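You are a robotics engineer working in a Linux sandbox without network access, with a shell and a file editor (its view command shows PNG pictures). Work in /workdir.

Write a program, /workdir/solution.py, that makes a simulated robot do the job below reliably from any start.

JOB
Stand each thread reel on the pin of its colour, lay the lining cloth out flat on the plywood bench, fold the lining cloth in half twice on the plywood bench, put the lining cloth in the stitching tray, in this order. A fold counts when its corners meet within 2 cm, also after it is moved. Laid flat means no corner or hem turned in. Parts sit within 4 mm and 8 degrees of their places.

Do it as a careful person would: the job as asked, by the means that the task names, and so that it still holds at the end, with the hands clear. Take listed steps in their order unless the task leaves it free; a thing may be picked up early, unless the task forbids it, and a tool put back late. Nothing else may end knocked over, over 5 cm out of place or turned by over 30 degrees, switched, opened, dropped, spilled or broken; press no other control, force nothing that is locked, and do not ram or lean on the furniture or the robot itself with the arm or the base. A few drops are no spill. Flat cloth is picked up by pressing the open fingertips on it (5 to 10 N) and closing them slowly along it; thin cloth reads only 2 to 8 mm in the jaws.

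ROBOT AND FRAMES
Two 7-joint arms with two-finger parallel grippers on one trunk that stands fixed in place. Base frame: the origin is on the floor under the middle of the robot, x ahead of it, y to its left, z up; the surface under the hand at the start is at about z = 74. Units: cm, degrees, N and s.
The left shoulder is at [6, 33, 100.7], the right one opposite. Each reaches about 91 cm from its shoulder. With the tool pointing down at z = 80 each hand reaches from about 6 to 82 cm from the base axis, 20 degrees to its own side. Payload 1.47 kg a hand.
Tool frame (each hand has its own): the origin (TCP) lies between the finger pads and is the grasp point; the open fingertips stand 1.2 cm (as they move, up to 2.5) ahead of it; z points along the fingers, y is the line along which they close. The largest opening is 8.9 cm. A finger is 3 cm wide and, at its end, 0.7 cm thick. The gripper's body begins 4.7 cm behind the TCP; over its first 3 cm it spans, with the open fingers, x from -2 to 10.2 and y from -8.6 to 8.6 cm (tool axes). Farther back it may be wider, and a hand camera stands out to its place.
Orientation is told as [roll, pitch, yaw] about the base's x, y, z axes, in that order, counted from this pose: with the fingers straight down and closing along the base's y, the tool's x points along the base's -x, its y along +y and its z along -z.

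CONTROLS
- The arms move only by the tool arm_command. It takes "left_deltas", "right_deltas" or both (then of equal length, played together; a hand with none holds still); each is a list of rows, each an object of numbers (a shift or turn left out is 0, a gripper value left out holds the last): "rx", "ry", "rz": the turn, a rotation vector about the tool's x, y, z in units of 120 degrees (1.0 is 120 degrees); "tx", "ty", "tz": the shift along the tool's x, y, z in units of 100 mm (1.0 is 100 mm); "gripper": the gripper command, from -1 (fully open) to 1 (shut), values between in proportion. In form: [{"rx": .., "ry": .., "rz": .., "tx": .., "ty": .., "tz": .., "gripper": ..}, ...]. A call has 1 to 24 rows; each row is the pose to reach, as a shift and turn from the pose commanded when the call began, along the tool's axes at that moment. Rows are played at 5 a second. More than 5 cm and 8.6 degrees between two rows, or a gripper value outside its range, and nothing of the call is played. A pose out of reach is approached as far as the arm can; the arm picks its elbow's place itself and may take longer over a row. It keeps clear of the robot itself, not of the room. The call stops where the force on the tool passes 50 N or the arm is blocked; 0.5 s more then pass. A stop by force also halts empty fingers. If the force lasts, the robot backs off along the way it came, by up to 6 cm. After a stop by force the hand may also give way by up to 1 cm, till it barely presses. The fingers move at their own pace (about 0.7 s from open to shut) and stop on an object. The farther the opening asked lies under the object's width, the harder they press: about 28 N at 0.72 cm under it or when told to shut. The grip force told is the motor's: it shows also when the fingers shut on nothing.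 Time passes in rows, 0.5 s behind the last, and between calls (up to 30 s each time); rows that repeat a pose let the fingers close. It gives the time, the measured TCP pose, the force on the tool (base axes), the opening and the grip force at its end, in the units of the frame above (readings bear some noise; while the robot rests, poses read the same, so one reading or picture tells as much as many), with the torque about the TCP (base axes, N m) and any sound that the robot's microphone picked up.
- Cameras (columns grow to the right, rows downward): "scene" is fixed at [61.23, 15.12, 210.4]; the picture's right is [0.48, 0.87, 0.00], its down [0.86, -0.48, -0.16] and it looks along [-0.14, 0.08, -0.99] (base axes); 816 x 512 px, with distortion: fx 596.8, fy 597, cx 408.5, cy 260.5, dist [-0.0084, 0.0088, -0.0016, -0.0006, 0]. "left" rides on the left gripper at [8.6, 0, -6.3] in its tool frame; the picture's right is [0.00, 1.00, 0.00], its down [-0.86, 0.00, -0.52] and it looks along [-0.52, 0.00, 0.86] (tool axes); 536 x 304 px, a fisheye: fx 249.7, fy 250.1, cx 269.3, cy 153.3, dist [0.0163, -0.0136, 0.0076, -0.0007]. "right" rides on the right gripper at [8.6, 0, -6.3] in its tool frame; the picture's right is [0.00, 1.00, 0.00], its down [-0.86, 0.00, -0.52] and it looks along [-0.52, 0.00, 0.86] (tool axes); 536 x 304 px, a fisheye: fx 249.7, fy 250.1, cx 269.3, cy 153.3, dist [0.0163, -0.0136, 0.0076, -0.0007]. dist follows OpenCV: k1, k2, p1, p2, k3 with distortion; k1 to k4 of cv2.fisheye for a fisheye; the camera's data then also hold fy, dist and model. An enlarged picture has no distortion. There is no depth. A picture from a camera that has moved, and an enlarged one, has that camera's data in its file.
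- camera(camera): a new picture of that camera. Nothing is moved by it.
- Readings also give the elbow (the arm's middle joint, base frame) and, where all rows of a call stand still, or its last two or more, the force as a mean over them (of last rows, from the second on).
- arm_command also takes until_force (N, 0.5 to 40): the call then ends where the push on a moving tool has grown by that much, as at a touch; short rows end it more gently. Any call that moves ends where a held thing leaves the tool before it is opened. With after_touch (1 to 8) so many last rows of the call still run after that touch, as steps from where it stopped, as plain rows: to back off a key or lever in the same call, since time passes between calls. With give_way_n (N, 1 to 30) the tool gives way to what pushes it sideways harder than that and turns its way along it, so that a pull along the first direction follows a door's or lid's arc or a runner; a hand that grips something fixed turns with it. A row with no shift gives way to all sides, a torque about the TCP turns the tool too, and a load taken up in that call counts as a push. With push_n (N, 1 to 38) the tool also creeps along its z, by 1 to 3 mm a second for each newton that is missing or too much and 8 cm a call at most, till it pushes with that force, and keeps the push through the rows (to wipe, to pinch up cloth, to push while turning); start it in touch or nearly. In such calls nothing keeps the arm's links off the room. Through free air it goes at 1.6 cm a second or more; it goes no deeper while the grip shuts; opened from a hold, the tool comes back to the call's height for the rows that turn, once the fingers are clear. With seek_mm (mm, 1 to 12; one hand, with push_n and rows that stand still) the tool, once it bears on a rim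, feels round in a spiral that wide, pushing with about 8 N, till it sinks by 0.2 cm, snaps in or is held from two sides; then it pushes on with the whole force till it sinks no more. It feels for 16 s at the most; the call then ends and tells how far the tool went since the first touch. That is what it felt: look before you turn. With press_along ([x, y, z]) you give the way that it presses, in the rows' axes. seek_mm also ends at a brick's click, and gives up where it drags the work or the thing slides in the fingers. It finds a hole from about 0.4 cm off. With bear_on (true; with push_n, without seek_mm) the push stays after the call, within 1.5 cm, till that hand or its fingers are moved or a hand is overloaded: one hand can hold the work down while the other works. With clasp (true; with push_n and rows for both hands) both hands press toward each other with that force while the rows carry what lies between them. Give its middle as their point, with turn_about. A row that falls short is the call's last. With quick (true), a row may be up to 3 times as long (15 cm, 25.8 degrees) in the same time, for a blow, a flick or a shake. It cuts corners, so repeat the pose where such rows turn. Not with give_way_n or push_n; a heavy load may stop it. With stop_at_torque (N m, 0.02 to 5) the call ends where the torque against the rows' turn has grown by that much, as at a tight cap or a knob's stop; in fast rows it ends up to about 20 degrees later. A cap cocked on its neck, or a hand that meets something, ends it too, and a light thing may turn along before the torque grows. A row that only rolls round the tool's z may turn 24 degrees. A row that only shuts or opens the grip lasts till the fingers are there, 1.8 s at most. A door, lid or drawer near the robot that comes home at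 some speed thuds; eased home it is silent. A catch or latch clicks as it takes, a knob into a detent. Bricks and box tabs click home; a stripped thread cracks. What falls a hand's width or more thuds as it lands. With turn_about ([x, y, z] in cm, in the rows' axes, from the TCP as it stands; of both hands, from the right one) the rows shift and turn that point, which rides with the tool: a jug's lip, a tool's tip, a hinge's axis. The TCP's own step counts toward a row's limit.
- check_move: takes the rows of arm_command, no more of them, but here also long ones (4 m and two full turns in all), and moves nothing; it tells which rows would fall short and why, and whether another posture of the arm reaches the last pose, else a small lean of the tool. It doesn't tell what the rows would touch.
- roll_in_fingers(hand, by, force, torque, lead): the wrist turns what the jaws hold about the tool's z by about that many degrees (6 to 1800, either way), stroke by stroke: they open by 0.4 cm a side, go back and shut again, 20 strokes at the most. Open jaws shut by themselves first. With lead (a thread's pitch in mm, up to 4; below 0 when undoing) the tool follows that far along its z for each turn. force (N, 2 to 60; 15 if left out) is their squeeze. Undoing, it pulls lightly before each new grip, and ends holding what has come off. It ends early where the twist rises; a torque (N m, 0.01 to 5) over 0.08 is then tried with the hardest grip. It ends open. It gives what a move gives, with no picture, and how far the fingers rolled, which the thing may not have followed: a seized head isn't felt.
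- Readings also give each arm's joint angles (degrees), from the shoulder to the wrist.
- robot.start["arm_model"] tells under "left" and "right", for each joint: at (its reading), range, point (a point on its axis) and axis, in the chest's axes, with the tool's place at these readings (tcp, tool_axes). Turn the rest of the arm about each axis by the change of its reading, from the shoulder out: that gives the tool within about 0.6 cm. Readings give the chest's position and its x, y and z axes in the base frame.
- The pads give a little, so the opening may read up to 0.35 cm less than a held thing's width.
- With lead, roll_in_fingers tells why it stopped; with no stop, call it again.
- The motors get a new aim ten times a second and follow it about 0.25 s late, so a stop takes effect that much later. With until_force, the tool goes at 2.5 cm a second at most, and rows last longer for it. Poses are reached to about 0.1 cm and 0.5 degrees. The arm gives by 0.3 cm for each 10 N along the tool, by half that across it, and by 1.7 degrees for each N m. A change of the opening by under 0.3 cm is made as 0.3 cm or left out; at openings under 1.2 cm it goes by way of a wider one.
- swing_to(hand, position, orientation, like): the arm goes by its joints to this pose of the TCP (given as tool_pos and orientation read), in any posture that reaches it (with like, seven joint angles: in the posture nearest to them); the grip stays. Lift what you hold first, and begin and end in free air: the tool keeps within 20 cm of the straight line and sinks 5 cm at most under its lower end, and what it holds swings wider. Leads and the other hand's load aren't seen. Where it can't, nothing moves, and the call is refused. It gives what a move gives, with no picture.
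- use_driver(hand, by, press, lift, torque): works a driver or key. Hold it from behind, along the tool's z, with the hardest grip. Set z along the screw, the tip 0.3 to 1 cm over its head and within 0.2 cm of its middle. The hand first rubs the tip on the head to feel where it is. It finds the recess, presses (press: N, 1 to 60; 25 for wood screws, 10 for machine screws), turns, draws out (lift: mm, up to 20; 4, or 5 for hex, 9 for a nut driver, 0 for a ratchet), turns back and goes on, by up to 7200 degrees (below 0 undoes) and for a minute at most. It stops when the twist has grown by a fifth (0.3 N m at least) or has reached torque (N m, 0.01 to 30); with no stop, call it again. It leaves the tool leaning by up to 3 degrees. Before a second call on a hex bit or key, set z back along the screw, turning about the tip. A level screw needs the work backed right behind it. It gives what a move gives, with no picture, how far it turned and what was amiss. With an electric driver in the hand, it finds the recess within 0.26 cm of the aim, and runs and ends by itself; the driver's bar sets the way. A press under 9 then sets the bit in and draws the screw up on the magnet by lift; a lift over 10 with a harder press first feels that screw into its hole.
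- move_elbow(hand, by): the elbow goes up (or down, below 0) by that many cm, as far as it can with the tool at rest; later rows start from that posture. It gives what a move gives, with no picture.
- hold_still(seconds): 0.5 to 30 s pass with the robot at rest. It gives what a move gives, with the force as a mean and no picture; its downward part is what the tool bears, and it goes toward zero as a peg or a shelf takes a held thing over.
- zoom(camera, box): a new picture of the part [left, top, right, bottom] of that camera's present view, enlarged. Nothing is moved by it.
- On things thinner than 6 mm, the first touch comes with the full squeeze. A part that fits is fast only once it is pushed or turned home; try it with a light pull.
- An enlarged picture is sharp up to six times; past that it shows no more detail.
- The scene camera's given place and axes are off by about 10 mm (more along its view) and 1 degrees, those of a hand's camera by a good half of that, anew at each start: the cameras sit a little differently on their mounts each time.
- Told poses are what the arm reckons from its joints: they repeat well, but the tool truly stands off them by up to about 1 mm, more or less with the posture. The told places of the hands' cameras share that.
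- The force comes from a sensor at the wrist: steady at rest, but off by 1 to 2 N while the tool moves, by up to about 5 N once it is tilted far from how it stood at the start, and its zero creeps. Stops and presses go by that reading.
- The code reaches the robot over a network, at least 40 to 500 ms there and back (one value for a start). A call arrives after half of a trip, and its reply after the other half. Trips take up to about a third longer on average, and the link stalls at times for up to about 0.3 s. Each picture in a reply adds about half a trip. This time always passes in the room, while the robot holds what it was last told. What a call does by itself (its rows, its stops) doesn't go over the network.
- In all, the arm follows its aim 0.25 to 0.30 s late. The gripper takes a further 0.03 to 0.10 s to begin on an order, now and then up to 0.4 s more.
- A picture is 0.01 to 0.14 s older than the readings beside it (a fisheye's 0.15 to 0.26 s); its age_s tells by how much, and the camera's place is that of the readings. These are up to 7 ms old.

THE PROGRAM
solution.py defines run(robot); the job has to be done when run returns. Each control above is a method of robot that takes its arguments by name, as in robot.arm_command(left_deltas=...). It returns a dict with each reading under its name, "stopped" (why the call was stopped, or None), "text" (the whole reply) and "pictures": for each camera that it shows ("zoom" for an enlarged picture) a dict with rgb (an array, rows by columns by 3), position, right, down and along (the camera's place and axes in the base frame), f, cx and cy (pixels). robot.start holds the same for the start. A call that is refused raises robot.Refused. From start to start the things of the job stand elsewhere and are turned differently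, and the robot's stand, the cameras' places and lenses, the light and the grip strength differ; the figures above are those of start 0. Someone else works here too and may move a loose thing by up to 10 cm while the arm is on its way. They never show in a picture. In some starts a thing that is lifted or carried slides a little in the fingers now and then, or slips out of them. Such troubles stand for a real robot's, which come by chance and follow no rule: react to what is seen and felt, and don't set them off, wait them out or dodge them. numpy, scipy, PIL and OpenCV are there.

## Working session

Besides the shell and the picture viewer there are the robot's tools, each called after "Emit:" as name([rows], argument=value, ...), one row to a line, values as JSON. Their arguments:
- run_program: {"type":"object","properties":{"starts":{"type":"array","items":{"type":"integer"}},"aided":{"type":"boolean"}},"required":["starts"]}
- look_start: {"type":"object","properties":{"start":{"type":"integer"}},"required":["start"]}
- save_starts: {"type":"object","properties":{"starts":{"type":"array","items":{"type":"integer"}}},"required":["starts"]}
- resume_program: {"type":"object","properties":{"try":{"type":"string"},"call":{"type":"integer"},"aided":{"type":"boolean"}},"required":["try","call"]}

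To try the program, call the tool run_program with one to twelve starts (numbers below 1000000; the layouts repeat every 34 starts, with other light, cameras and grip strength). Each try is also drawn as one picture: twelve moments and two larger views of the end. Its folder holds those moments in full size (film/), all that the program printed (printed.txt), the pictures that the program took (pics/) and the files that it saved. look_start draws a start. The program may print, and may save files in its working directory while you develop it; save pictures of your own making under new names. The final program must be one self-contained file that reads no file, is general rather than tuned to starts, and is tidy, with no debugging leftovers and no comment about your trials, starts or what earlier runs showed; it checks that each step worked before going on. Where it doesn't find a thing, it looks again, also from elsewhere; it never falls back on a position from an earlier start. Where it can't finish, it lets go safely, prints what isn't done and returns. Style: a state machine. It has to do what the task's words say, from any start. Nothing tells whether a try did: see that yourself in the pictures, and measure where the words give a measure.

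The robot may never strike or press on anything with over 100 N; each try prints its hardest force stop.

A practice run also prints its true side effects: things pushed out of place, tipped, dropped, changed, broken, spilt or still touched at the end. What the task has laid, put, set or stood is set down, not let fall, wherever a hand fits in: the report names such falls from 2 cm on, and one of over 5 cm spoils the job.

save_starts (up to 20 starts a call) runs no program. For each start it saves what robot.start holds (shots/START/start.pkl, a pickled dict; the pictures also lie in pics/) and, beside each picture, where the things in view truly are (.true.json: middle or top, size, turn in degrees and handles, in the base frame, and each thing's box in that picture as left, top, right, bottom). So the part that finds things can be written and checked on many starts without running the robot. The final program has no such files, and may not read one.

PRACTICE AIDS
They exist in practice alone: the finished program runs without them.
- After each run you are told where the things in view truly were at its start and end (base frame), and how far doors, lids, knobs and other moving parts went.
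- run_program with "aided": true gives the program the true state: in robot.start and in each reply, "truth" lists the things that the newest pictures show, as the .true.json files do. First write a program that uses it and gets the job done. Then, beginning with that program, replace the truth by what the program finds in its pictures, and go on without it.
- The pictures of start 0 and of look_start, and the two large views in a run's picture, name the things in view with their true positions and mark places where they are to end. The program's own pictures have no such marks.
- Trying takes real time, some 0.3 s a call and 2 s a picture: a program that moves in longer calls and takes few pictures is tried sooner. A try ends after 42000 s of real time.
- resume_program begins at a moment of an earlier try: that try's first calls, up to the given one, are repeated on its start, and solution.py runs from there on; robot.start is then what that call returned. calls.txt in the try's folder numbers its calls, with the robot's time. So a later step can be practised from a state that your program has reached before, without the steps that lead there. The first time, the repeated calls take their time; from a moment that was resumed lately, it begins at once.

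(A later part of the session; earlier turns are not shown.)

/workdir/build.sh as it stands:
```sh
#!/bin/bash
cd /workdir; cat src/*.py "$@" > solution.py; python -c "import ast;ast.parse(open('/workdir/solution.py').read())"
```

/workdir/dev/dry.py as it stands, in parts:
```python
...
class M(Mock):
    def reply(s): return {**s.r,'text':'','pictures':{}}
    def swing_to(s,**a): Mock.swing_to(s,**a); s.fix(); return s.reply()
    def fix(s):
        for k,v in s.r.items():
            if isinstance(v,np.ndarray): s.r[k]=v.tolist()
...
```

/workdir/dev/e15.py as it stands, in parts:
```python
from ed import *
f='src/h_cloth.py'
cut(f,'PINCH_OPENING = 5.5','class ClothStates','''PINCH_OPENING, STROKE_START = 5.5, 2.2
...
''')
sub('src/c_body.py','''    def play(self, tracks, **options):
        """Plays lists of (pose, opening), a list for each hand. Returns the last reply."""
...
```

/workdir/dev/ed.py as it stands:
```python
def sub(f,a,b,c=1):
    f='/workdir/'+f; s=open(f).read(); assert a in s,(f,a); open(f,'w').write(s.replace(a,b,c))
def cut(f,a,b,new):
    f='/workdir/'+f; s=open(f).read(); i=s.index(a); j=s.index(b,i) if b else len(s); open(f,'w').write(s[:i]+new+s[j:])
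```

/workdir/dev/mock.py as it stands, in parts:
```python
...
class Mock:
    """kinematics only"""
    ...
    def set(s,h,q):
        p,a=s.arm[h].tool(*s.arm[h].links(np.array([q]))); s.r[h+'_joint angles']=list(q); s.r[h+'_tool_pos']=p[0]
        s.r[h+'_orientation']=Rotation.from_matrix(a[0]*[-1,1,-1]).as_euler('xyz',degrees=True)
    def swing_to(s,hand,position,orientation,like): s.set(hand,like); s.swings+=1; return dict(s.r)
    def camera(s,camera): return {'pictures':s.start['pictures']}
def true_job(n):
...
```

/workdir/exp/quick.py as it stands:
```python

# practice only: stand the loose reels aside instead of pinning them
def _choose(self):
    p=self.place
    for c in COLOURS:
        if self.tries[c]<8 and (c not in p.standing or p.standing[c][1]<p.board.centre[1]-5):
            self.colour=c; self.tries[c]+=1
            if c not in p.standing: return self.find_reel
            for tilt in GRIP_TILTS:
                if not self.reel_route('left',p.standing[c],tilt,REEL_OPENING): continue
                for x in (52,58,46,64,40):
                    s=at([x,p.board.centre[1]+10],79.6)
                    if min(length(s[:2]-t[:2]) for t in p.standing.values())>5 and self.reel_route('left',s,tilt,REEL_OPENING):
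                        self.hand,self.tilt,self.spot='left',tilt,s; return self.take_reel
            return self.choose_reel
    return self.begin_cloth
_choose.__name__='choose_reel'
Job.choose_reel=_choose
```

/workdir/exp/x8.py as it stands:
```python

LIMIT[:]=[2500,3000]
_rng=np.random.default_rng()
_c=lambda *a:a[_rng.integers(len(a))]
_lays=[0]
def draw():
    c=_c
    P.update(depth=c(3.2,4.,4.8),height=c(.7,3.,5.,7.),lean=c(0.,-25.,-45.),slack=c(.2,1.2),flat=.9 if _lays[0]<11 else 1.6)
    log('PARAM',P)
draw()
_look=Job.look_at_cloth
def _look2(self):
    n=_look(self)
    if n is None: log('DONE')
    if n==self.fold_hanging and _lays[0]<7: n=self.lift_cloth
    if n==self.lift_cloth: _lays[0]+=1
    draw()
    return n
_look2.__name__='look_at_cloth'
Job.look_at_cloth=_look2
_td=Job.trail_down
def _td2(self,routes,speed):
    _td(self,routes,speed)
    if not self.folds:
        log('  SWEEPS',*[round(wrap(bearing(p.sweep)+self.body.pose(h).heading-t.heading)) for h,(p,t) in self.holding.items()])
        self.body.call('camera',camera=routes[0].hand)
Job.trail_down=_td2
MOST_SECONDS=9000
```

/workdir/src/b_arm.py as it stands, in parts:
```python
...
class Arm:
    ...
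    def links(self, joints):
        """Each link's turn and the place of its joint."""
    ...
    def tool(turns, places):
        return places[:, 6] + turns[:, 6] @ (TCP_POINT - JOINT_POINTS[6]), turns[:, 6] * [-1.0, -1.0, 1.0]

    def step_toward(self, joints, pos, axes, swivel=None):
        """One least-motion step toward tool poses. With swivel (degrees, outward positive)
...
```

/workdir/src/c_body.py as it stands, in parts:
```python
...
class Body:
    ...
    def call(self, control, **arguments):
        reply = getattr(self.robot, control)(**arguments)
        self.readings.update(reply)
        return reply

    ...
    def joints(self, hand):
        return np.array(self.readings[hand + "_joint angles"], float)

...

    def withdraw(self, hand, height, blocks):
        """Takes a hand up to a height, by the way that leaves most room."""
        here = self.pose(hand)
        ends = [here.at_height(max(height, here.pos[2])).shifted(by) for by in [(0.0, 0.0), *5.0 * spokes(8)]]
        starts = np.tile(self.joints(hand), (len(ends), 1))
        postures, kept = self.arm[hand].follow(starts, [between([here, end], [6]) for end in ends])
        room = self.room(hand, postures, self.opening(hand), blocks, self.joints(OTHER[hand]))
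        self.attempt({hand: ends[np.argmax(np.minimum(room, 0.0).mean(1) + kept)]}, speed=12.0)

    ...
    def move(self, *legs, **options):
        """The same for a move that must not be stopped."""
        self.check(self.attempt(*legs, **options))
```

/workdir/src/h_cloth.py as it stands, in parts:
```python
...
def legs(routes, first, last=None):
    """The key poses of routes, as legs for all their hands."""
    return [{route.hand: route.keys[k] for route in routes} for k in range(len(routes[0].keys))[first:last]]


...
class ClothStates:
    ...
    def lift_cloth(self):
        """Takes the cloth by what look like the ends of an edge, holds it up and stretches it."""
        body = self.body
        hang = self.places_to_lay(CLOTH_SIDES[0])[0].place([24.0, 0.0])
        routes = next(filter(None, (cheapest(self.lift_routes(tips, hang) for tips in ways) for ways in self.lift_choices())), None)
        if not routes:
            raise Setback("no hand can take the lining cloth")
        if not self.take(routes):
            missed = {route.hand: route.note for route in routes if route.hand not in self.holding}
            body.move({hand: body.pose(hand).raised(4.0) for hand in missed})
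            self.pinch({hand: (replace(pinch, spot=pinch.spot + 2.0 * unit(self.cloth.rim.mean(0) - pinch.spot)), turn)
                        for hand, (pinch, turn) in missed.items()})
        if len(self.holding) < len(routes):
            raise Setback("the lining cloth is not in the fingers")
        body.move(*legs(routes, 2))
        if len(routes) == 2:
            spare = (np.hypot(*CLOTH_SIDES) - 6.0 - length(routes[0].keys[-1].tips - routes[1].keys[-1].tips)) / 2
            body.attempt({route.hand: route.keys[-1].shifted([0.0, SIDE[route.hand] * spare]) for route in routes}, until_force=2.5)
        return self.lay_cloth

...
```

```bash
cd /workdir/dev; python - <<'E'
from ed import *
F='src/h_cloth.py'
sub(F,'''        body.move(*legs(routes, 2))
        if len(routes) == 2:''','''        body.move(*legs(routes, 2))
        for route in routes:
            body.raise_elbow(route.hand)
        if len(routes) == 2:''')
sub('src/c_body.py','''    def withdraw(self''','''    def raise_elbow(self, hand):
        """Brings an elbow that has drifted aside back up; the tool stays where it is."""
        if abs(self.joints(hand)[2]) > 25.0:
            with suppress(self.robot.Refused):
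                self.call("move_elbow", hand=hand, by=12.0)

    def withdraw(self''')
sub('dev/mock.py','    def camera(s,camera)','''    def move_elbow(s,hand,by):
        a=s.arm[hand]; q=np.array([s.r[hand+'_joint angles']],float); p,x=a.tool(*a.links(q))
        for _ in range(30): q,_=a.step_toward(q,p,x,0.)
        s.set(hand,q[0]); return dict(s.r)
    def camera(s,camera)''')
E
grep -n "class .*Mock\|def swing_to" *.py; cd ..; ./build.sh exp/dbg.py; cd dev; (timeout 500 python dry7.py 7 23 2>&1 | cut -c1-400) & (timeout 500 python dry7.py 31 26 2>&1 | cut -c1-400); wait
```

```text
dry.py:6:class M(Mock):
dry.py:8:    def swing_to(s,**a): Mock.swing_to(s,**a); s.fix(); return s.reply()
mock.py:3:class Mock:
mock.py:12:    def swing_to(s,hand,position,orientation,like): s.set(hand,like); s.swings+=1; return dict(s.r)
Traceback (most recent call last):
  File "/workdir/dev/dry7.py", line 16, in <module>
    j.cloth=outline(blunt(C,ks)); park(p); j.lift_cloth(); j.lay_cloth(); out.append(('near ','far ')[ks[0]==0]+tr()+lap())
                                           ~~~~~~~~~~~~^^
  File "solution.py", line 2006, in lift_cloth
    body.raise_elbow(route.hand)
    ~~~~~~~~~~~~~~~~^^^^^^^^^^^^
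  File "solution.py", line 526, in raise_elbow
    self.call("move_elbow", hand=hand, by=12.0)
    ~~~~~~~~~^^^^^^^^^^^^^^^^^^^^^^^^^^^^^^^^^^
  File "solution.py", line 2316, in _logged
    _jl.write(_json.dumps({'n':_n[0],'control':control,'args':a,**{k:v for k,v in r.items() if k not in('pictures',)}})+'\n'); _jl.flush()
              ~~~~~~~~~~~^^^^^^^^^^^^^^^^^^^^^^^^^^^^^^^^^^^^^^^^^^^^^^^^^^^^^^^^^^^^^^^^^^^^^^^^^^^^^^^^^^^^^^^^^^^^^^
TypeError: Object of type ndarray is not JSON serializable
Traceback (most recent call last):
  File "/workdir/dev/dry7.py", line 16, in <module>
    j.cloth=outline(blunt(C,ks)); park(p); j.lift_cloth(); j.lay_cloth(); out.append(('near ','far ')[ks[0]==0]+tr()+lap())
                                           ~~~~~~~~~~~~^^
  File "solution.py", line 2006, in lift_cloth
    body.raise_elbow(route.hand)
    ~~~~~~~~~~~~~~~~^^^^^^^^^^^^
  File "solution.py", line 526, in raise_elbow
    self.call("move_elbow", hand=hand, by=12.0)
    ~~~~~~~~~^^^^^^^^^^^^^^^^^^^^^^^^^^^^^^^^^^
  File "solution.py", line 2316, in _logged
    _jl.write(_json.dumps({'n':_n[0],'control':control,'args':a,**{k:v for k,v in r.items() if k not in('pictures',)}})+'\n'); _jl.flush()
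              ~~~~~~~~~~~^^^^^^^^^^^^^^^^^^^^^^^^^^^^^^^^^^^^^^^^^^^^^^^^^^^^^^^^^^^^^^^^^^^^^^^^^^^^^^^^^^^^^^^^^^^^^^
TypeError: Object of type ndarray is not JSON serializable
```

```bash
cd /workdir/dev; python - <<'E'
from ed import *
sub('dev/dry.py','    def swing_to(s,**a)','    def move_elbow(s,**a): Mock.move_elbow(s,**a); s.fix(); return s.reply()\n    def swing_to(s,**a)')
E
(timeout 500 python dry7.py 7 23 2>&1 | cut -c1-400|tail -4) & (timeout 500 python dry7.py 31 26 2>&1 | cut -c1-400|tail -4); wait
```

```text
31 | lane [30.  4.]/0 free 3.6,1.4 | near dir-180 run51 l[25, 25] from60 l[54, 48](3s) | far dir0 run51 l[19, 25] from-6 l[22, 27](3s) | f1 dir8 run37 l[20, 26] from-2 l[18, 20](2s) at[49.  4.] | f2 l l1(1s) | drag r l2 turn7 top84 sw5(0s)
26 | lane [28. 18.]/0 free 1.6,-1.1 | near dir180 run51 l[25, 25] from57 l[60, 42](2s) | far dir0 run51 l[25, 25] from-8 l[0, 42](2s) | f1 dir0 run30 l[26, 20] from-2 l[16, 30](2s) at[44. 16.] | f2 l l1(1s) | drag l l7 turn63 top85 sw52(0s)
7 | lane [31.  6.]/-4 free 3.4,0.4 | near dir176 run51 l[25, 25] from64 l[54, 54](3s) | far dir-4 run51 l[25, 25] from-1 l[6, 32](3s) | f1 dir8 run40 l[21, 21] from-2 l[19, 30](4s) at[46.  6.] | f2 l l1(1s) | drag l l2 turn16 top84 sw-14(0s)
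23 | lane [34.  4.]/4 free 1.4,-1.4 | near dir-176 run51 l[25, 25] from69 l[72, 54](3s) | far dir4 run51 l[32, 26] from4 l[17, 27](3s) | f1 dir8 run42 l[21, 26] from-2 l[24, 29](2s) at[49.  6.] | f2 l l1(2s) | drag r l2 turn56 top84 sw-33(0s)
```

```bash
cd /workdir; ./build.sh exp/dbg.py exp/quick.py exp/x8.py
```

```text
(no output)
```

Emit:
run_program(starts=[37,42,44,47,50,54,60,41,65,66,57,68], aided=true)

```text
start 37: the program ran to its end; ended at 947 s after 386 calls; force stops 0; side effects: lining is still touched; picture: runs/033_start37/film.png
truly, at the start (base frame, cm): stitching tray middle [56.2, -29.0, 76.7], turned 22.0 degrees; thread reel middle [29.5, 23.7, 76.8], turned 135.0 degrees; thread reel middle [64.6, 22.4, 76.8], turned -96.0 degrees; thread reel middle [39.1, 39.3, 77.7], turned -90.0 degrees; thread reel middle [45.3, 39.3, 77.7], turned -90.0 degrees; thread reel middle [36.3, 47.6, 76.8], turned -124.0 degrees; lining cloth middle [44.7, 10.7, 76.1], its own corners [[48.8, 16.4, 74.1], [55.4, 6.2, 74.1], [41.4, 0.8, 74.4], [31.6, 22.2, 74.1]], 30% lying open; plywood bench top [59.5, 0.7, 74.0], turned -90.0 degrees; stitching tray top [57.5, -32.2, 74.5], turned 22.0 degrees; reel board middle [39.1, 39.3, 74.4], turned -90.0 degrees
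truly, at the end (base frame, cm): stitching tray middle [56.2, -29.0, 76.7], turned 22.0 degrees; thread reel middle [58.0, 49.4, 76.8], turned 39.0 degrees; thread reel middle [52.0, 49.6, 76.8], turned -66.0 degrees; thread reel middle [39.1, 39.3, 77.7], turned -90.0 degrees; thread reel middle [45.3, 39.4, 77.7], turned -90.0 degrees; thread reel middle [36.3, 47.6, 76.8], turned -124.0 degrees; lining cloth middle [58.1, 15.0, 105.0], its own corners [[58.1, -2.6, 121.9], [60.9, -3.0, 89.3], [57.0, 36.4, 89.3], [57.8, 31.8, 122.4]], 14% lying open; plywood bench top [59.5, 0.7, 74.0], turned -90.0 degrees; stitching tray top [57.5, -32.2, 74.5], turned 22.0 degrees
WATCHDOG

start 42: the program ran to its end; ended at 1004 s after 411 calls; force stops 0; side effects: lining is still touched; picture: runs/033_start42/film.png
truly, at the start (base frame, cm): stitching tray middle [59.8, -32.6, 76.7], turned -125.0 degrees; thread reel middle [41.4, 47.6, 76.8], turned -71.0 degrees; thread reel middle [68.2, 15.0, 76.8], turned 15.0 degrees; thread reel middle [42.5, 35.6, 77.7], turned -91.0 degrees; thread reel middle [48.7, 35.5, 77.7], turned -91.0 degrees; thread reel middle [40.8, 23.7, 76.8], turned -116.0 degrees; lining cloth middle [51.1, 9.0, 76.2], its own corners [[56.4, 12.8, 74.1], [58.7, 4.1, 77.6], [45.3, -1.8, 74.1], [41.4, 20.6, 74.1]], 25% lying open; plywood bench top [64.5, -4.3, 74.0], turned -90.0 degrees; stitching tray top [56.9, -30.6, 74.5], turned -125.0 degrees; reel board middle [42.5, 35.6, 74.4], turned -91.0 degrees
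truly, at the end (base frame, cm): stitching tray middle [59.8, -32.6, 76.7], turned -125.0 degrees; thread reel middle [41.4, 47.6, 76.8], turned -71.0 degrees; thread reel middle [64.1, 45.5, 76.8], turned 39.0 degrees; thread reel middle [42.5, 35.6, 77.7], turned -91.0 degrees; thread reel middle [48.7, 35.5, 77.7], turned -91.0 degrees; thread reel middle [58.0, 45.5, 76.8], turned -56.0 degrees; lining cloth middle [53.3, 10.5, 74.2], its own corners [[35.4, -8.0, 74.0], [35.5, 28.9, 74.3], [74.6, 27.3, 74.1], [71.1, -8.1, 74.1]], 86% lying open; plywood bench top [64.5, -4.3, 74.0], turned -90.0 degrees; stitching tray top [56.9, -30.6, 74.5], turned -125.0 degrees; reel board middle [42.5, 35.6, 74.4], turned -91.0 degrees
WATCHDOG

start 44: the program ran to its end; ended at 489 s after 221 calls; force stops 0; side effects: none; picture: runs/033_start44/film.png
truly, at the start (base frame, cm): stitching tray middle [53.4, -29.0, 76.7], turned -71.0 degrees; thread reel middle [32.7, 40.7, 77.7], turned -40.0 degrees; thread reel middle [65.8, 20.0, 76.8], turned 164.0 degrees; thread reel middle [40.7, 43.2, 77.7], turned -100.0 degrees; thread reel middle [46.8, 42.1, 77.7], turned -100.0 degrees; thread reel middle [50.6, 25.6, 76.8], turned -79.0 degrees; lining cloth middle [45.4, 6.6, 76.1], its own corners [[51.4, 12.8, 74.1], [56.0, 2.3, 74.1], [42.2, -4.9, 74.1], [33.3, 17.3, 74.1]], 28% lying open; plywood bench top [59.5, 0.7, 74.0], turned -90.0 degrees; stitching tray top [50.1, -30.1, 74.5], turned -71.0 degrees; reel board middle [40.7, 43.2, 74.4], turned -100.0 degrees
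truly, at the end (base frame, cm): stitching tray middle [53.4, -29.0, 76.7], turned -71.0 degrees; thread reel middle [32.7, 40.7, 77.7], turned -40.0 degrees; thread reel middle [45.9, 53.5, 76.8], turned -157.0 degrees; thread reel middle [40.7, 43.2, 77.7], turned -100.0 degrees; thread reel middle [46.8, 42.1, 77.7], turned -100.0 degrees; thread reel middle [51.9, 53.5, 76.8], turned -44.0 degrees; lining cloth middle [50.9, -32.9, 75.1], its own corners [[38.3, -27.6, 74.7], [39.4, -28.0, 75.2], [38.5, -26.9, 74.8], [38.7, -28.4, 74.8]], 25% lying open; plywood bench top [59.5, 0.7, 74.0], turned -90.0 degrees; stitching tray top [50.1, -30.1, 74.5], turned -71.0 degrees; reel board middle [40.7, 43.2, 74.4], turned -100.0 degrees
Not done: the yellow reel is not on its pin.
Not done: the black reel is not on its pin.
Not done: the white reel is not on its pin.
Not done: the blue reel is not on its pin.
Not done: the pink reel is not on its pin.

start 47: the program ran to its end; ended at 1001 s after 420 calls; force stops 0; side effects: lining is still touched; picture: runs/033_start47/film.png
truly, at the start (base frame, cm): stitching tray middle [56.1, -23.8, 76.7], turned -84.0 degrees; thread reel middle [45.4, 55.4, 76.8], turned -98.0 degrees; thread reel middle [53.4, 29.1, 76.8], turned -127.0 degrees; thread reel middle [46.7, 44.2, 77.7], turned -91.0 degrees; thread reel middle [52.9, 44.1, 77.7], turned -91.0 degrees; thread reel middle [33.0, 28.0, 76.8], turned 43.0 degrees; lining cloth middle [50.4, 11.6, 76.1], its own corners [[56.4, 17.8, 74.1], [61.0, 7.3, 74.1], [47.2, 0.1, 74.1], [38.3, 22.3, 74.1]], 28% lying open; plywood bench top [64.5, 5.7, 74.0], turned -90.0 degrees; stitching tray top [52.7, -24.1, 74.5], turned -84.0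 degrees
truly, at the end (base frame, cm): stitching tray middle [56.1, -23.8, 76.7], turned -84.0 degrees; thread reel middle [45.4, 55.4, 76.8], turned -98.0 degrees; thread reel middle [58.1, 54.5, 76.8], turned -91.0 degrees; thread reel middle [46.7, 44.2, 77.7], turned -91.0 degrees; thread reel middle [52.9, 44.1, 77.7], turned -91.0 degrees; thread reel middle [52.1, 54.6, 76.8], turned 79.0 degrees; lining cloth middle [54.2, 16.9, 103.5], its own corners [[53.7, 35.5, 82.4], [51.8, -1.1, 83.2], [54.6, -0.5, 121.8], [54.5, 33.7, 122.1]], 10% lying open; plywood bench top [64.5, 5.7, 74.0], turned -90.0 degrees; stitching tray top [52.7, -24.1, 74.5], turned -84.0 degrees
WATCHDOG

start 50: the program ran to its end; ended at 1127 s after 492 calls; force stops 0; side effects: lining is still touched; picture: runs/033_start50/film.png
truly, at the start (base frame, cm): stitching tray middle [60.2, -31.7, 76.7], turned 52.0 degrees; thread reel middle [30.5, 18.9, 76.8], turned 131.0 degrees; thread reel middle [52.1, 28.1, 76.8], turned -127.0 degrees; thread reel middle [45.3, 37.1, 77.7], turned -93.0 degrees; thread reel middle [51.5, 36.8, 77.7], turned -93.0 degrees; thread reel middle [56.7, 16.7, 76.8], turned 38.0 degrees; lining cloth middle [45.2, 1.7, 76.5], its own corners [[49.3, 5.8, 74.1], [55.1, -4.2, 74.1], [38.0, -8.0, 74.1], [39.7, 13.0, 74.1]], 26% lying open; plywood bench top [64.5, -4.3, 74.0], turned -90.0 degrees; stitching tray top [63.0, -33.8, 74.5], turned 52.0 degrees; reel board middle [45.3, 37.1, 74.4], turned -93.0 degrees
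truly, at the end (base frame, cm): stitching tray middle [60.2, -31.7, 76.7], turned 52.0 degrees; thread reel middle [46.0, 47.0, 76.8], turned 26.0 degrees; thread reel middle [55.2, 44.2, 75.4], turned 49.0 degrees; thread reel middle [44.4, 37.6, 77.7], turned -92.0 degrees; thread reel middle [50.5, 37.4, 77.7], turned -92.0 degrees; thread reel middle [58.5, 46.9, 76.8], turned 83.0 degrees; lining cloth middle [37.9, 12.3, 74.7], its own corners [[28.1, -6.2, 75.0], [27.6, 30.4, 74.6], [27.8, 31.0, 74.3], [28.0, -6.1, 74.6]], 47% lying open; plywood bench top [64.5, -4.3, 74.0], turned -90.0 degrees; stitching tray top [63.0, -33.8, 74.5], turned 52.0 degrees; reel board middle [44.2, 37.6, 74.4], turned -92.0 degrees
WATCHDOG

start 54: the program ran to its end; ended at 985 s after 424 calls; force stops 0; side effects: lining is still touched; picture: runs/033_start54/film.png
truly, at the start (base frame, cm): stitching tray middle [53.5, -31.5, 76.7], turned -107.0 degrees; thread reel middle [48.2, 25.4, 76.8], turned 66.0 degrees; thread reel middle [65.4, 40.9, 76.8], turned 28.0 degrees; thread reel middle [46.1, 39.0, 77.7], turned -103.0 degrees; thread reel middle [52.1, 37.6, 77.7], turned -103.0 degrees; thread reel middle [55.7, 26.3, 76.8], turned 60.0 degrees; lining cloth middle [50.4, 6.6, 76.1], its own corners [[56.4, 12.8, 74.1], [61.0, 2.3, 74.1], [47.2, -4.9, 74.1], [38.3, 17.3, 74.1]], 28% lying open; plywood bench top [64.5, 0.7, 74.0], turned -90.0 degrees; stitching tray top [50.1, -30.4, 74.5], turned -107.0 degrees; reel board middle [46.1, 39.0, 74.4], turned -103.0 degrees
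truly, at the end (base frame, cm): stitching tray middle [53.5, -31.5, 76.7], turned -107.0 degrees; thread reel middle [57.9, 49.4, 76.8], turned 89.0 degrees; thread reel middle [65.4, 40.9, 76.8], turned 28.0 degrees; thread reel middle [46.1, 39.0, 77.7], turned -103.0 degrees; thread reel middle [52.1, 37.6, 77.7], turned -103.0 degrees; thread reel middle [52.0, 49.5, 76.8], turned 87.0 degrees; lining cloth middle [55.2, 10.2, 74.2], its own corners [[44.7, -10.0, 74.1], [44.7, -9.1, 74.5], [50.0, 32.6, 74.8], [50.0, 32.2, 74.7]], 48% lying open; plywood bench top [64.5, 0.7, 74.0], turned -90.0 degrees; stitching tray top [50.1, -30.4, 74.5], turned -107.0 degrees
WATCHDOG

start 60: the program ran to its end; ended at 1034 s after 401 calls; force stops 1, the hardest at 56 N; side effects: none; picture: runs/033_start60/film.png
truly, at the start (base frame, cm): stitching tray middle [57.5, -25.7, 76.7], turned -38.0 degrees; thread reel middle [32.2, 38.8, 76.8], turned -60.0 degrees; thread reel middle [36.2, 30.4, 76.8], turned 110.0 degrees; thread reel middle [43.5, 45.7, 77.7], turned -104.0 degrees; thread reel middle [49.6, 44.2, 77.7], turned -104.0 degrees; thread reel middle [69.9, 27.4, 76.8], turned 164.0 degrees; lining cloth middle [50.4, 11.6, 76.1], its own corners [[56.4, 17.8, 74.1], [61.0, 7.3, 74.1], [47.2, 0.1, 74.1], [38.3, 22.3, 74.1]], 28% lying open; plywood bench top [64.5, 5.7, 74.0], turned -90.0 degrees; stitching tray top [55.3, -28.4, 74.5], turned -38.0 degrees
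truly, at the end (base frame, cm): stitching tray middle [57.5, -25.7, 76.7], turned -38.0 degrees; thread reel middle [45.9, 55.4, 76.8], turned -57.0 degrees; thread reel middle [58.1, 55.4, 76.8], turned 137.0 degrees; thread reel middle [43.5, 45.7, 77.7], turned -104.0 degrees; thread reel middle [49.6, 44.2, 77.7], turned -104.0 degrees; thread reel middle [51.9, 55.4, 76.8], turned -166.0 degrees; lining cloth middle [51.7, 16.6, 74.1], its own corners [[72.5, 36.2, 74.8], [72.0, -0.1, 74.1], [31.5, -3.5, 74.8], [29.2, 33.9, 74.1]], 98% lying open; plywood bench top [64.5, 5.7, 74.0], turned -90.0 degrees; stitching tray top [55.3, -28.4, 74.5], turned -38.0 degrees; reel board middle [43.5, 45.7, 74.4], turned -104.0 degrees
WATCHDOG

start 41: the program ran to its end; ended at 1068 s after 420 calls; force stops 0; side effects: lining is still touched; picture: runs/033_start41/film.png
truly, at the start (base frame, cm): stitching tray middle [50.9, -32.0, 76.7], turned -96.0 degrees; thread reel middle [53.3, 10.6, 76.8], turned -10.0 degrees; thread reel middle [49.4, 16.3, 76.8], turned 171.0 degrees; thread reel middle [39.7, 31.9, 77.7], turned -94.0 degrees; thread reel middle [45.9, 31.5, 77.7], turned -94.0 degrees; thread reel middle [33.1, 11.2, 76.8], turned 82.0 degrees; lining cloth middle [45.4, -3.4, 76.1], its own corners [[51.3, 2.8, 74.1], [56.0, -7.7, 74.1], [42.2, -14.9, 74.1], [33.3, 7.3, 74.1]], 28% lying open; plywood bench top [59.5, -9.3, 74.0], turned -90.0 degrees; stitching tray top [47.4, -31.7, 74.5], turned -96.0 degrees; reel board middle [39.7, 31.9, 74.4], turned -94.0 degrees
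truly, at the end (base frame, cm): 
WATCHDOG

start 65: the program ran to its end; ended at 801 s after 347 calls; force stops 0; side effects: none; picture: runs/033_start65/film.png
truly, at the start (base frame, cm): stitching tray middle [55.9, -36.2, 76.7], turned 103.0 degrees; thread reel middle [44.3, 14.7, 76.8], turned -171.0 degrees; thread reel middle [51.2, 42.8, 76.8], turned 75.0 degrees; thread reel middle [43.3, 31.6, 77.7], turned -94.0 degrees; thread reel middle [49.5, 31.1, 77.7], turned -94.0 degrees; thread reel middle [56.7, 16.0, 76.8], turned -50.0 degrees; lining cloth middle [49.7, 0.9, 76.2], its own corners [[54.1, 6.2, 74.0], [60.5, -3.6, 74.1], [49.1, -9.6, 74.3], [39.0, 10.1, 74.1]], 28% lying open; plywood bench top [64.5, -9.3, 74.0], turned -90.0 degrees; stitching tray top [59.3, -35.4, 74.5], turned 103.0 degrees; reel board middle [43.3, 31.6, 74.4], turned -94.0 degrees
truly, at the end (base frame, cm): stitching tray middle [55.9, -36.2, 76.7], turned 103.0 degrees; thread reel middle [64.0, 42.0, 76.8], turned -76.0 degrees; thread reel middle [51.2, 42.8, 76.8], turned 75.0 degrees; thread reel middle [43.3, 31.6, 77.7], turned -94.0 degrees; thread reel middle [49.5, 31.1, 77.7], turned -94.0 degrees; thread reel middle [57.9, 41.9, 76.8], turned 140.0 degrees; lining cloth middle [59.2, -37.1, 75.4], its own corners [[47.4, -30.3, 75.4], [58.1, -32.7, 74.8], [51.5, -28.1, 75.3], [47.5, -31.2, 74.9]], 23% lying open; plywood bench top [64.5, -9.3, 74.0], turned -90.0 degrees; stitching tray top [59.3, -35.4, 74.5], turned 103.0 degrees; reel board middle [43.3, 31.6, 74.4], turned -94.0 degrees
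Not done: the pink reel is not on its pin.
Not done: the black reel is not on its pin.
Not done: the white reel is not on its pin.
Not done: the blue reel is not on its pin.
Not done: the yellow reel is not on its pin.

start 66: the program ran to its end; ended at 878 s after 339 calls; force stops 0; side effects: none; picture: runs/033_start66/film.png
truly, at the start (base frame, cm): stitching tray middle [53.0, -10.6, 76.7], turned 7.0 degrees; thread reel middle [38.1, 61.0, 76.8], turned -121.0 degrees; thread reel middle [36.0, 69.9, 76.8], turned 132.0 degrees; thread reel middle [47.3, 54.0, 77.7], turned -86.0 degrees; thread reel middle [53.5, 54.4, 77.7], turned -86.0 degrees; thread reel middle [64.6, 64.7, 76.8], turned -42.0 degrees; lining cloth middle [45.6, 24.1, 76.3], its own corners [[49.5, 28.9, 74.1], [55.7, 19.3, 74.1], [38.7, 12.8, 74.1], [34.6, 36.5, 74.1]], 29% lying open; plywood bench top [64.5, 15.7, 74.0], turned -90.0 degrees; stitching tray top [53.5, -14.0, 74.5], turned 7.0 degrees; reel board middle [47.3, 54.0, 74.4], turned -86.0 degrees
truly, at the end (base frame, cm): stitching tray middle [53.0, -10.6, 76.7], turned 7.0 degrees; thread reel middle [38.1, 61.0, 76.8], turned -121.0 degrees; thread reel middle [36.0, 69.9, 76.8], turned 132.0 degrees; thread reel middle [46.9, 54.1, 77.7], turned -86.0 degrees; thread reel middle [53.1, 54.5, 77.7], turned -86.0 degrees; thread reel middle [64.6, 64.7, 76.8], turned -42.0 degrees; lining cloth middle [57.5, 29.1, 74.1], its own corners [[73.2, 13.0, 76.7], [69.1, 48.8, 74.3], [35.4, 45.3, 75.1], [39.8, 9.3, 75.7]], 84% lying open; plywood bench top [64.5, 15.7, 74.0], turned -90.0 degrees; stitching tray top [53.5, -14.0, 74.5], turned 7.0 degrees; reel board middle [46.8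, 54.1, 74.4], turned -86.0 degrees
WATCHDOG

start 57: the program ran to its end; ended at 908 s after 368 calls; force stops 0; side effects: lining is still touched; picture: runs/033_start57/film.png
truly, at the start (base frame, cm): stitching tray middle [47.6, -37.9, 76.7], turned 155.0 degrees; thread reel middle [36.5, 14.1, 76.8], turned 87.0 degrees; thread reel middle [39.1, 41.6, 76.8], turned -109.0 degrees; thread reel middle [37.5, 28.8, 77.7], turned -84.0 degrees; thread reel middle [43.7, 29.4, 77.7], turned -84.0 degrees; thread reel middle [29.3, 10.7, 76.8], turned -163.0 degrees; lining cloth middle [50.7, -0.7, 76.5], its own corners [[53.3, 4.3, 74.1], [61.0, -3.1, 77.4], [48.3, -11.1, 74.1], [40.4, 6.6, 74.1]], 23% lying open; plywood bench top [59.5, -9.3, 74.0], turned -90.0 degrees; stitching tray top [49.1, -34.8, 74.5], turned 155.0 degrees; reel board middle [37.5, 28.8, 74.4], turned -84.0 degrees
truly, at the end (base frame, cm): stitching tray middle [47.6, -37.9, 76.7], turned 155.0 degrees; thread reel middle [64.0, 39.0, 76.8], turned 124.0 degrees; thread reel middle [39.1, 41.6, 76.8], turned -109.0 degrees; thread reel middle [37.5, 28.8, 77.7], turned -84.0 degrees; thread reel middle [43.7, 29.4, 77.7], turned -84.0 degrees; thread reel middle [57.9, 39.1, 76.8], turned -111.0 degrees; lining cloth middle [53.9, 6.4, 74.9], its own corners [[72.5, 26.2, 75.2], [75.2, -9.1, 75.7], [36.4, -9.5, 79.9], [34.9, 21.7, 79.4]], 89% lying open; plywood bench top [59.5, -9.3, 74.0], turned -90.0 degrees; stitching tray top [49.1, -34.8, 74.5], turned 155.0 degrees; reel board middle [37.5, 28.8, 74.4], turned -84.0 degrees
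WATCHDOG

start 68: the program ran to its end; ended at 780 s after 308 calls; force stops 0; side effects: lining is still touched; picture: runs/033_start68/film.png
truly, at the start (base frame, cm): stitching tray middle [53.3, 0.9, 76.7], turned -153.0 degrees; thread reel middle [54.4, 77.3, 76.8], turned -40.0 degrees; thread reel middle [28.7, 57.0, 76.8], turned -42.0 degrees; thread reel middle [39.7, 68.0, 77.7], turned -96.0 degrees; thread reel middle [45.8, 67.3, 77.7], turned -96.0 degrees; thread reel middle [29.0, 50.9, 76.8], turned 16.0 degrees; lining cloth middle [47.6, 37.5, 76.3], its own corners [[54.3, 44.1, 74.9], [58.1, 34.3, 74.6], [41.0, 28.3, 74.1], [37.5, 48.6, 74.1]], 26% lying open; plywood bench top [59.5, 30.7, 74.0], turned -90.0 degrees; stitching tray top [51.8, 4.0, 74.5], turned -153.0 degrees; reel board middle [39.7, 68.0, 74.4], turned -96.0 degrees
truly, at the end (base frame, cm): stitching tray middle [53.1, 0.2, 76.7], turned -154.0 degrees; thread reel middle [54.4, 77.3, 76.8], turned -40.0 degrees; thread reel middle [40.1, 77.6, 76.8], turned -51.0 degrees; thread reel middle [39.7, 68.0, 77.7], turned -96.0 degrees; thread reel middle [45.8, 67.3, 77.7], turned -96.0 degrees; thread reel middle [46.0, 77.6, 76.8], turned 12.0 degrees; lining cloth middle [53.3, 40.8, 102.7], its own corners [[56.5, 53.4, 120.8], [51.8, 26.0, 121.3], [50.9, 24.0, 81.0], [53.4, 58.9, 83.9]], 10% lying open; plywood bench top [59.5, 30.7, 74.0], turned -90.0 degrees; stitching tray top [51.5, 3.3, 74.5], turned -154.0 degrees
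WATCHDOG
```

```bash
cd /workdir; ls; ls runs | tail -15; wc -l src/*.py; cat dev/hem.py; cat dev/lifts.py; cat exp/x8.py
```

```text
__pycache__
build.sh
dev
exp
old
pics
runs
shots
solution.py
src
start0
tmp
032_start65
032_start66
032_start68
033_start37
033_start41
033_start42
033_start44
033_start47
033_start50
033_start54
033_start57
033_start60
033_start65
033_start66
033_start68
    73 src/a_head.py
   224 src/b_arm.py
   283 src/c_body.py
   143 src/d_view.py
   232 src/e_find.py
   142 src/e_outline.py
   245 src/f_world.py
   384 src/g_reels.py
   507 src/h_cloth.py
    58 src/z_main.py
  2291 total
import sys,re,glob,ast
for d in sorted(glob.glob(f'/workdir/runs/{sys.argv[1]}_start*'),key=lambda d:int(d.split('start')[-1])):
    P=None;last=None;ev=[];kind=None
    for l in open(d+'/log.txt'):
        if l.startswith('PARAM'): Pn=eval(l[6:].replace('np.float64','float'))
        if l.startswith('STATE relay'): P=Pn; ev=[]; kind='R'
        if l.startswith('STATE lift'): kind='L'
        if l.startswith('  PINCH'): ev.append(l.split('-> w')[1].strip())
        if l.startswith('  TRAIL'): ev.append('dir'+l.split()[4])
        if l.startswith('SETBACK'): ev.append('!'+l[8:20])
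        if l.startswith('  LOOK'):
            m=re.search(r'#(\d+) area (\d+) .*uneven (\S+) folds (\S+)',l); cur=(int(m[2]),float(m[3]))
            if kind=='R': print(d.split('start')[-1],'#'+m[1],last,'->',cur,ev,{k:P[k] for k in('hemopen','margin','release','more','relforce','hemlean')}.values())
            last=cur; kind=None
import sys,re,glob,numpy as np
good=[]
for d in sorted(glob.glob(f'/workdir/runs/{sys.argv[1]}_start*'),key=lambda d:int(d.split('start')[-1])):
    last=None;ev=[];kind=None;C=None
    for l in open(d+'/log.txt'):
        if l.startswith('STATE relay'): ev=[]; kind='R'; sp=[]
        if l.startswith('STATE lift'): kind='L'; ev=[]; sp=[]
        if l.startswith('  PINCH'):
            ev.append(l.split('-> w')[1].strip()); m=re.search(r'spot \[(.*?)\] in (\S+)',l); sp.append((np.array(m[1].split(),float),float(m[2])))
        if l.startswith('  TRAIL'): ev.append('dir'+l.split()[4]); ev.append(' '.join(re.findall(r'l(\[.*?\])',l)))
        if l.startswith('SETBACK'): ev.append('!'+l[8:20])
        if l.startswith('  LOOK'):
            m=re.search(r'#(\d+) area (\d+) .*uneven (\S+) folds (\S+) stuck \d+ (.*)',l); cur=(int(m[2]),float(m[3]))
            if kind=='L' and len(sp)==2 and C is not None:
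                ks=[np.linalg.norm(C[:,:2]-p,axis=1).argmin() for p,_ in sp]; ds=[round(float(np.linalg.norm(C[k,:2]-p)),1) for k,(p,_) in zip(ks,sp)]
                L=np.linalg.norm(C[ks[0]]-C[ks[1]])
                if all(3.4<x<5.6 for x in ds) and L>34: print(d.split('start')[-1]+'#'+m[1],last,'->',cur,ds,round(L,1),[round(a) for _,a in sp],*ev)
            last=cur; kind=None; C=np.array(eval(m[5])[1])

LIMIT[:]=[2500,3000]
_rng=np.random.default_rng()
_c=lambda *a:a[_rng.integers(len(a))]
_lays=[0]
def draw():
    c=_c
    P.update(depth=c(3.2,4.,4.8),height=c(.7,3.,5.,7.),lean=c(0.,-25.,-45.),slack=c(.2,1.2),flat=.9 if _lays[0]<11 else 1.6)
    log('PARAM',P)
draw()
_look=Job.look_at_cloth
def _look2(self):
    n=_look(self)
    if n is None: log('DONE')
    if n==self.fold_hanging and _lays[0]<7: n=self.lift_cloth
    if n==self.lift_cloth: _lays[0]+=1
    draw()
    return n
_look2.__name__='look_at_cloth'
Job.look_at_cloth=_look2
_td=Job.trail_down
def _td2(self,routes,speed):
    _td(self,routes,speed)
    if not self.folds:
        log('  SWEEPS',*[round(wrap(bearing(p.sweep)+self.body.pose(h).heading-t.heading)) for h,(p,t) in self.holding.items()])
        self.body.call('camera',camera=routes[0].hand)
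Job.trail_down=_td2
MOST_SECONDS=9000
```

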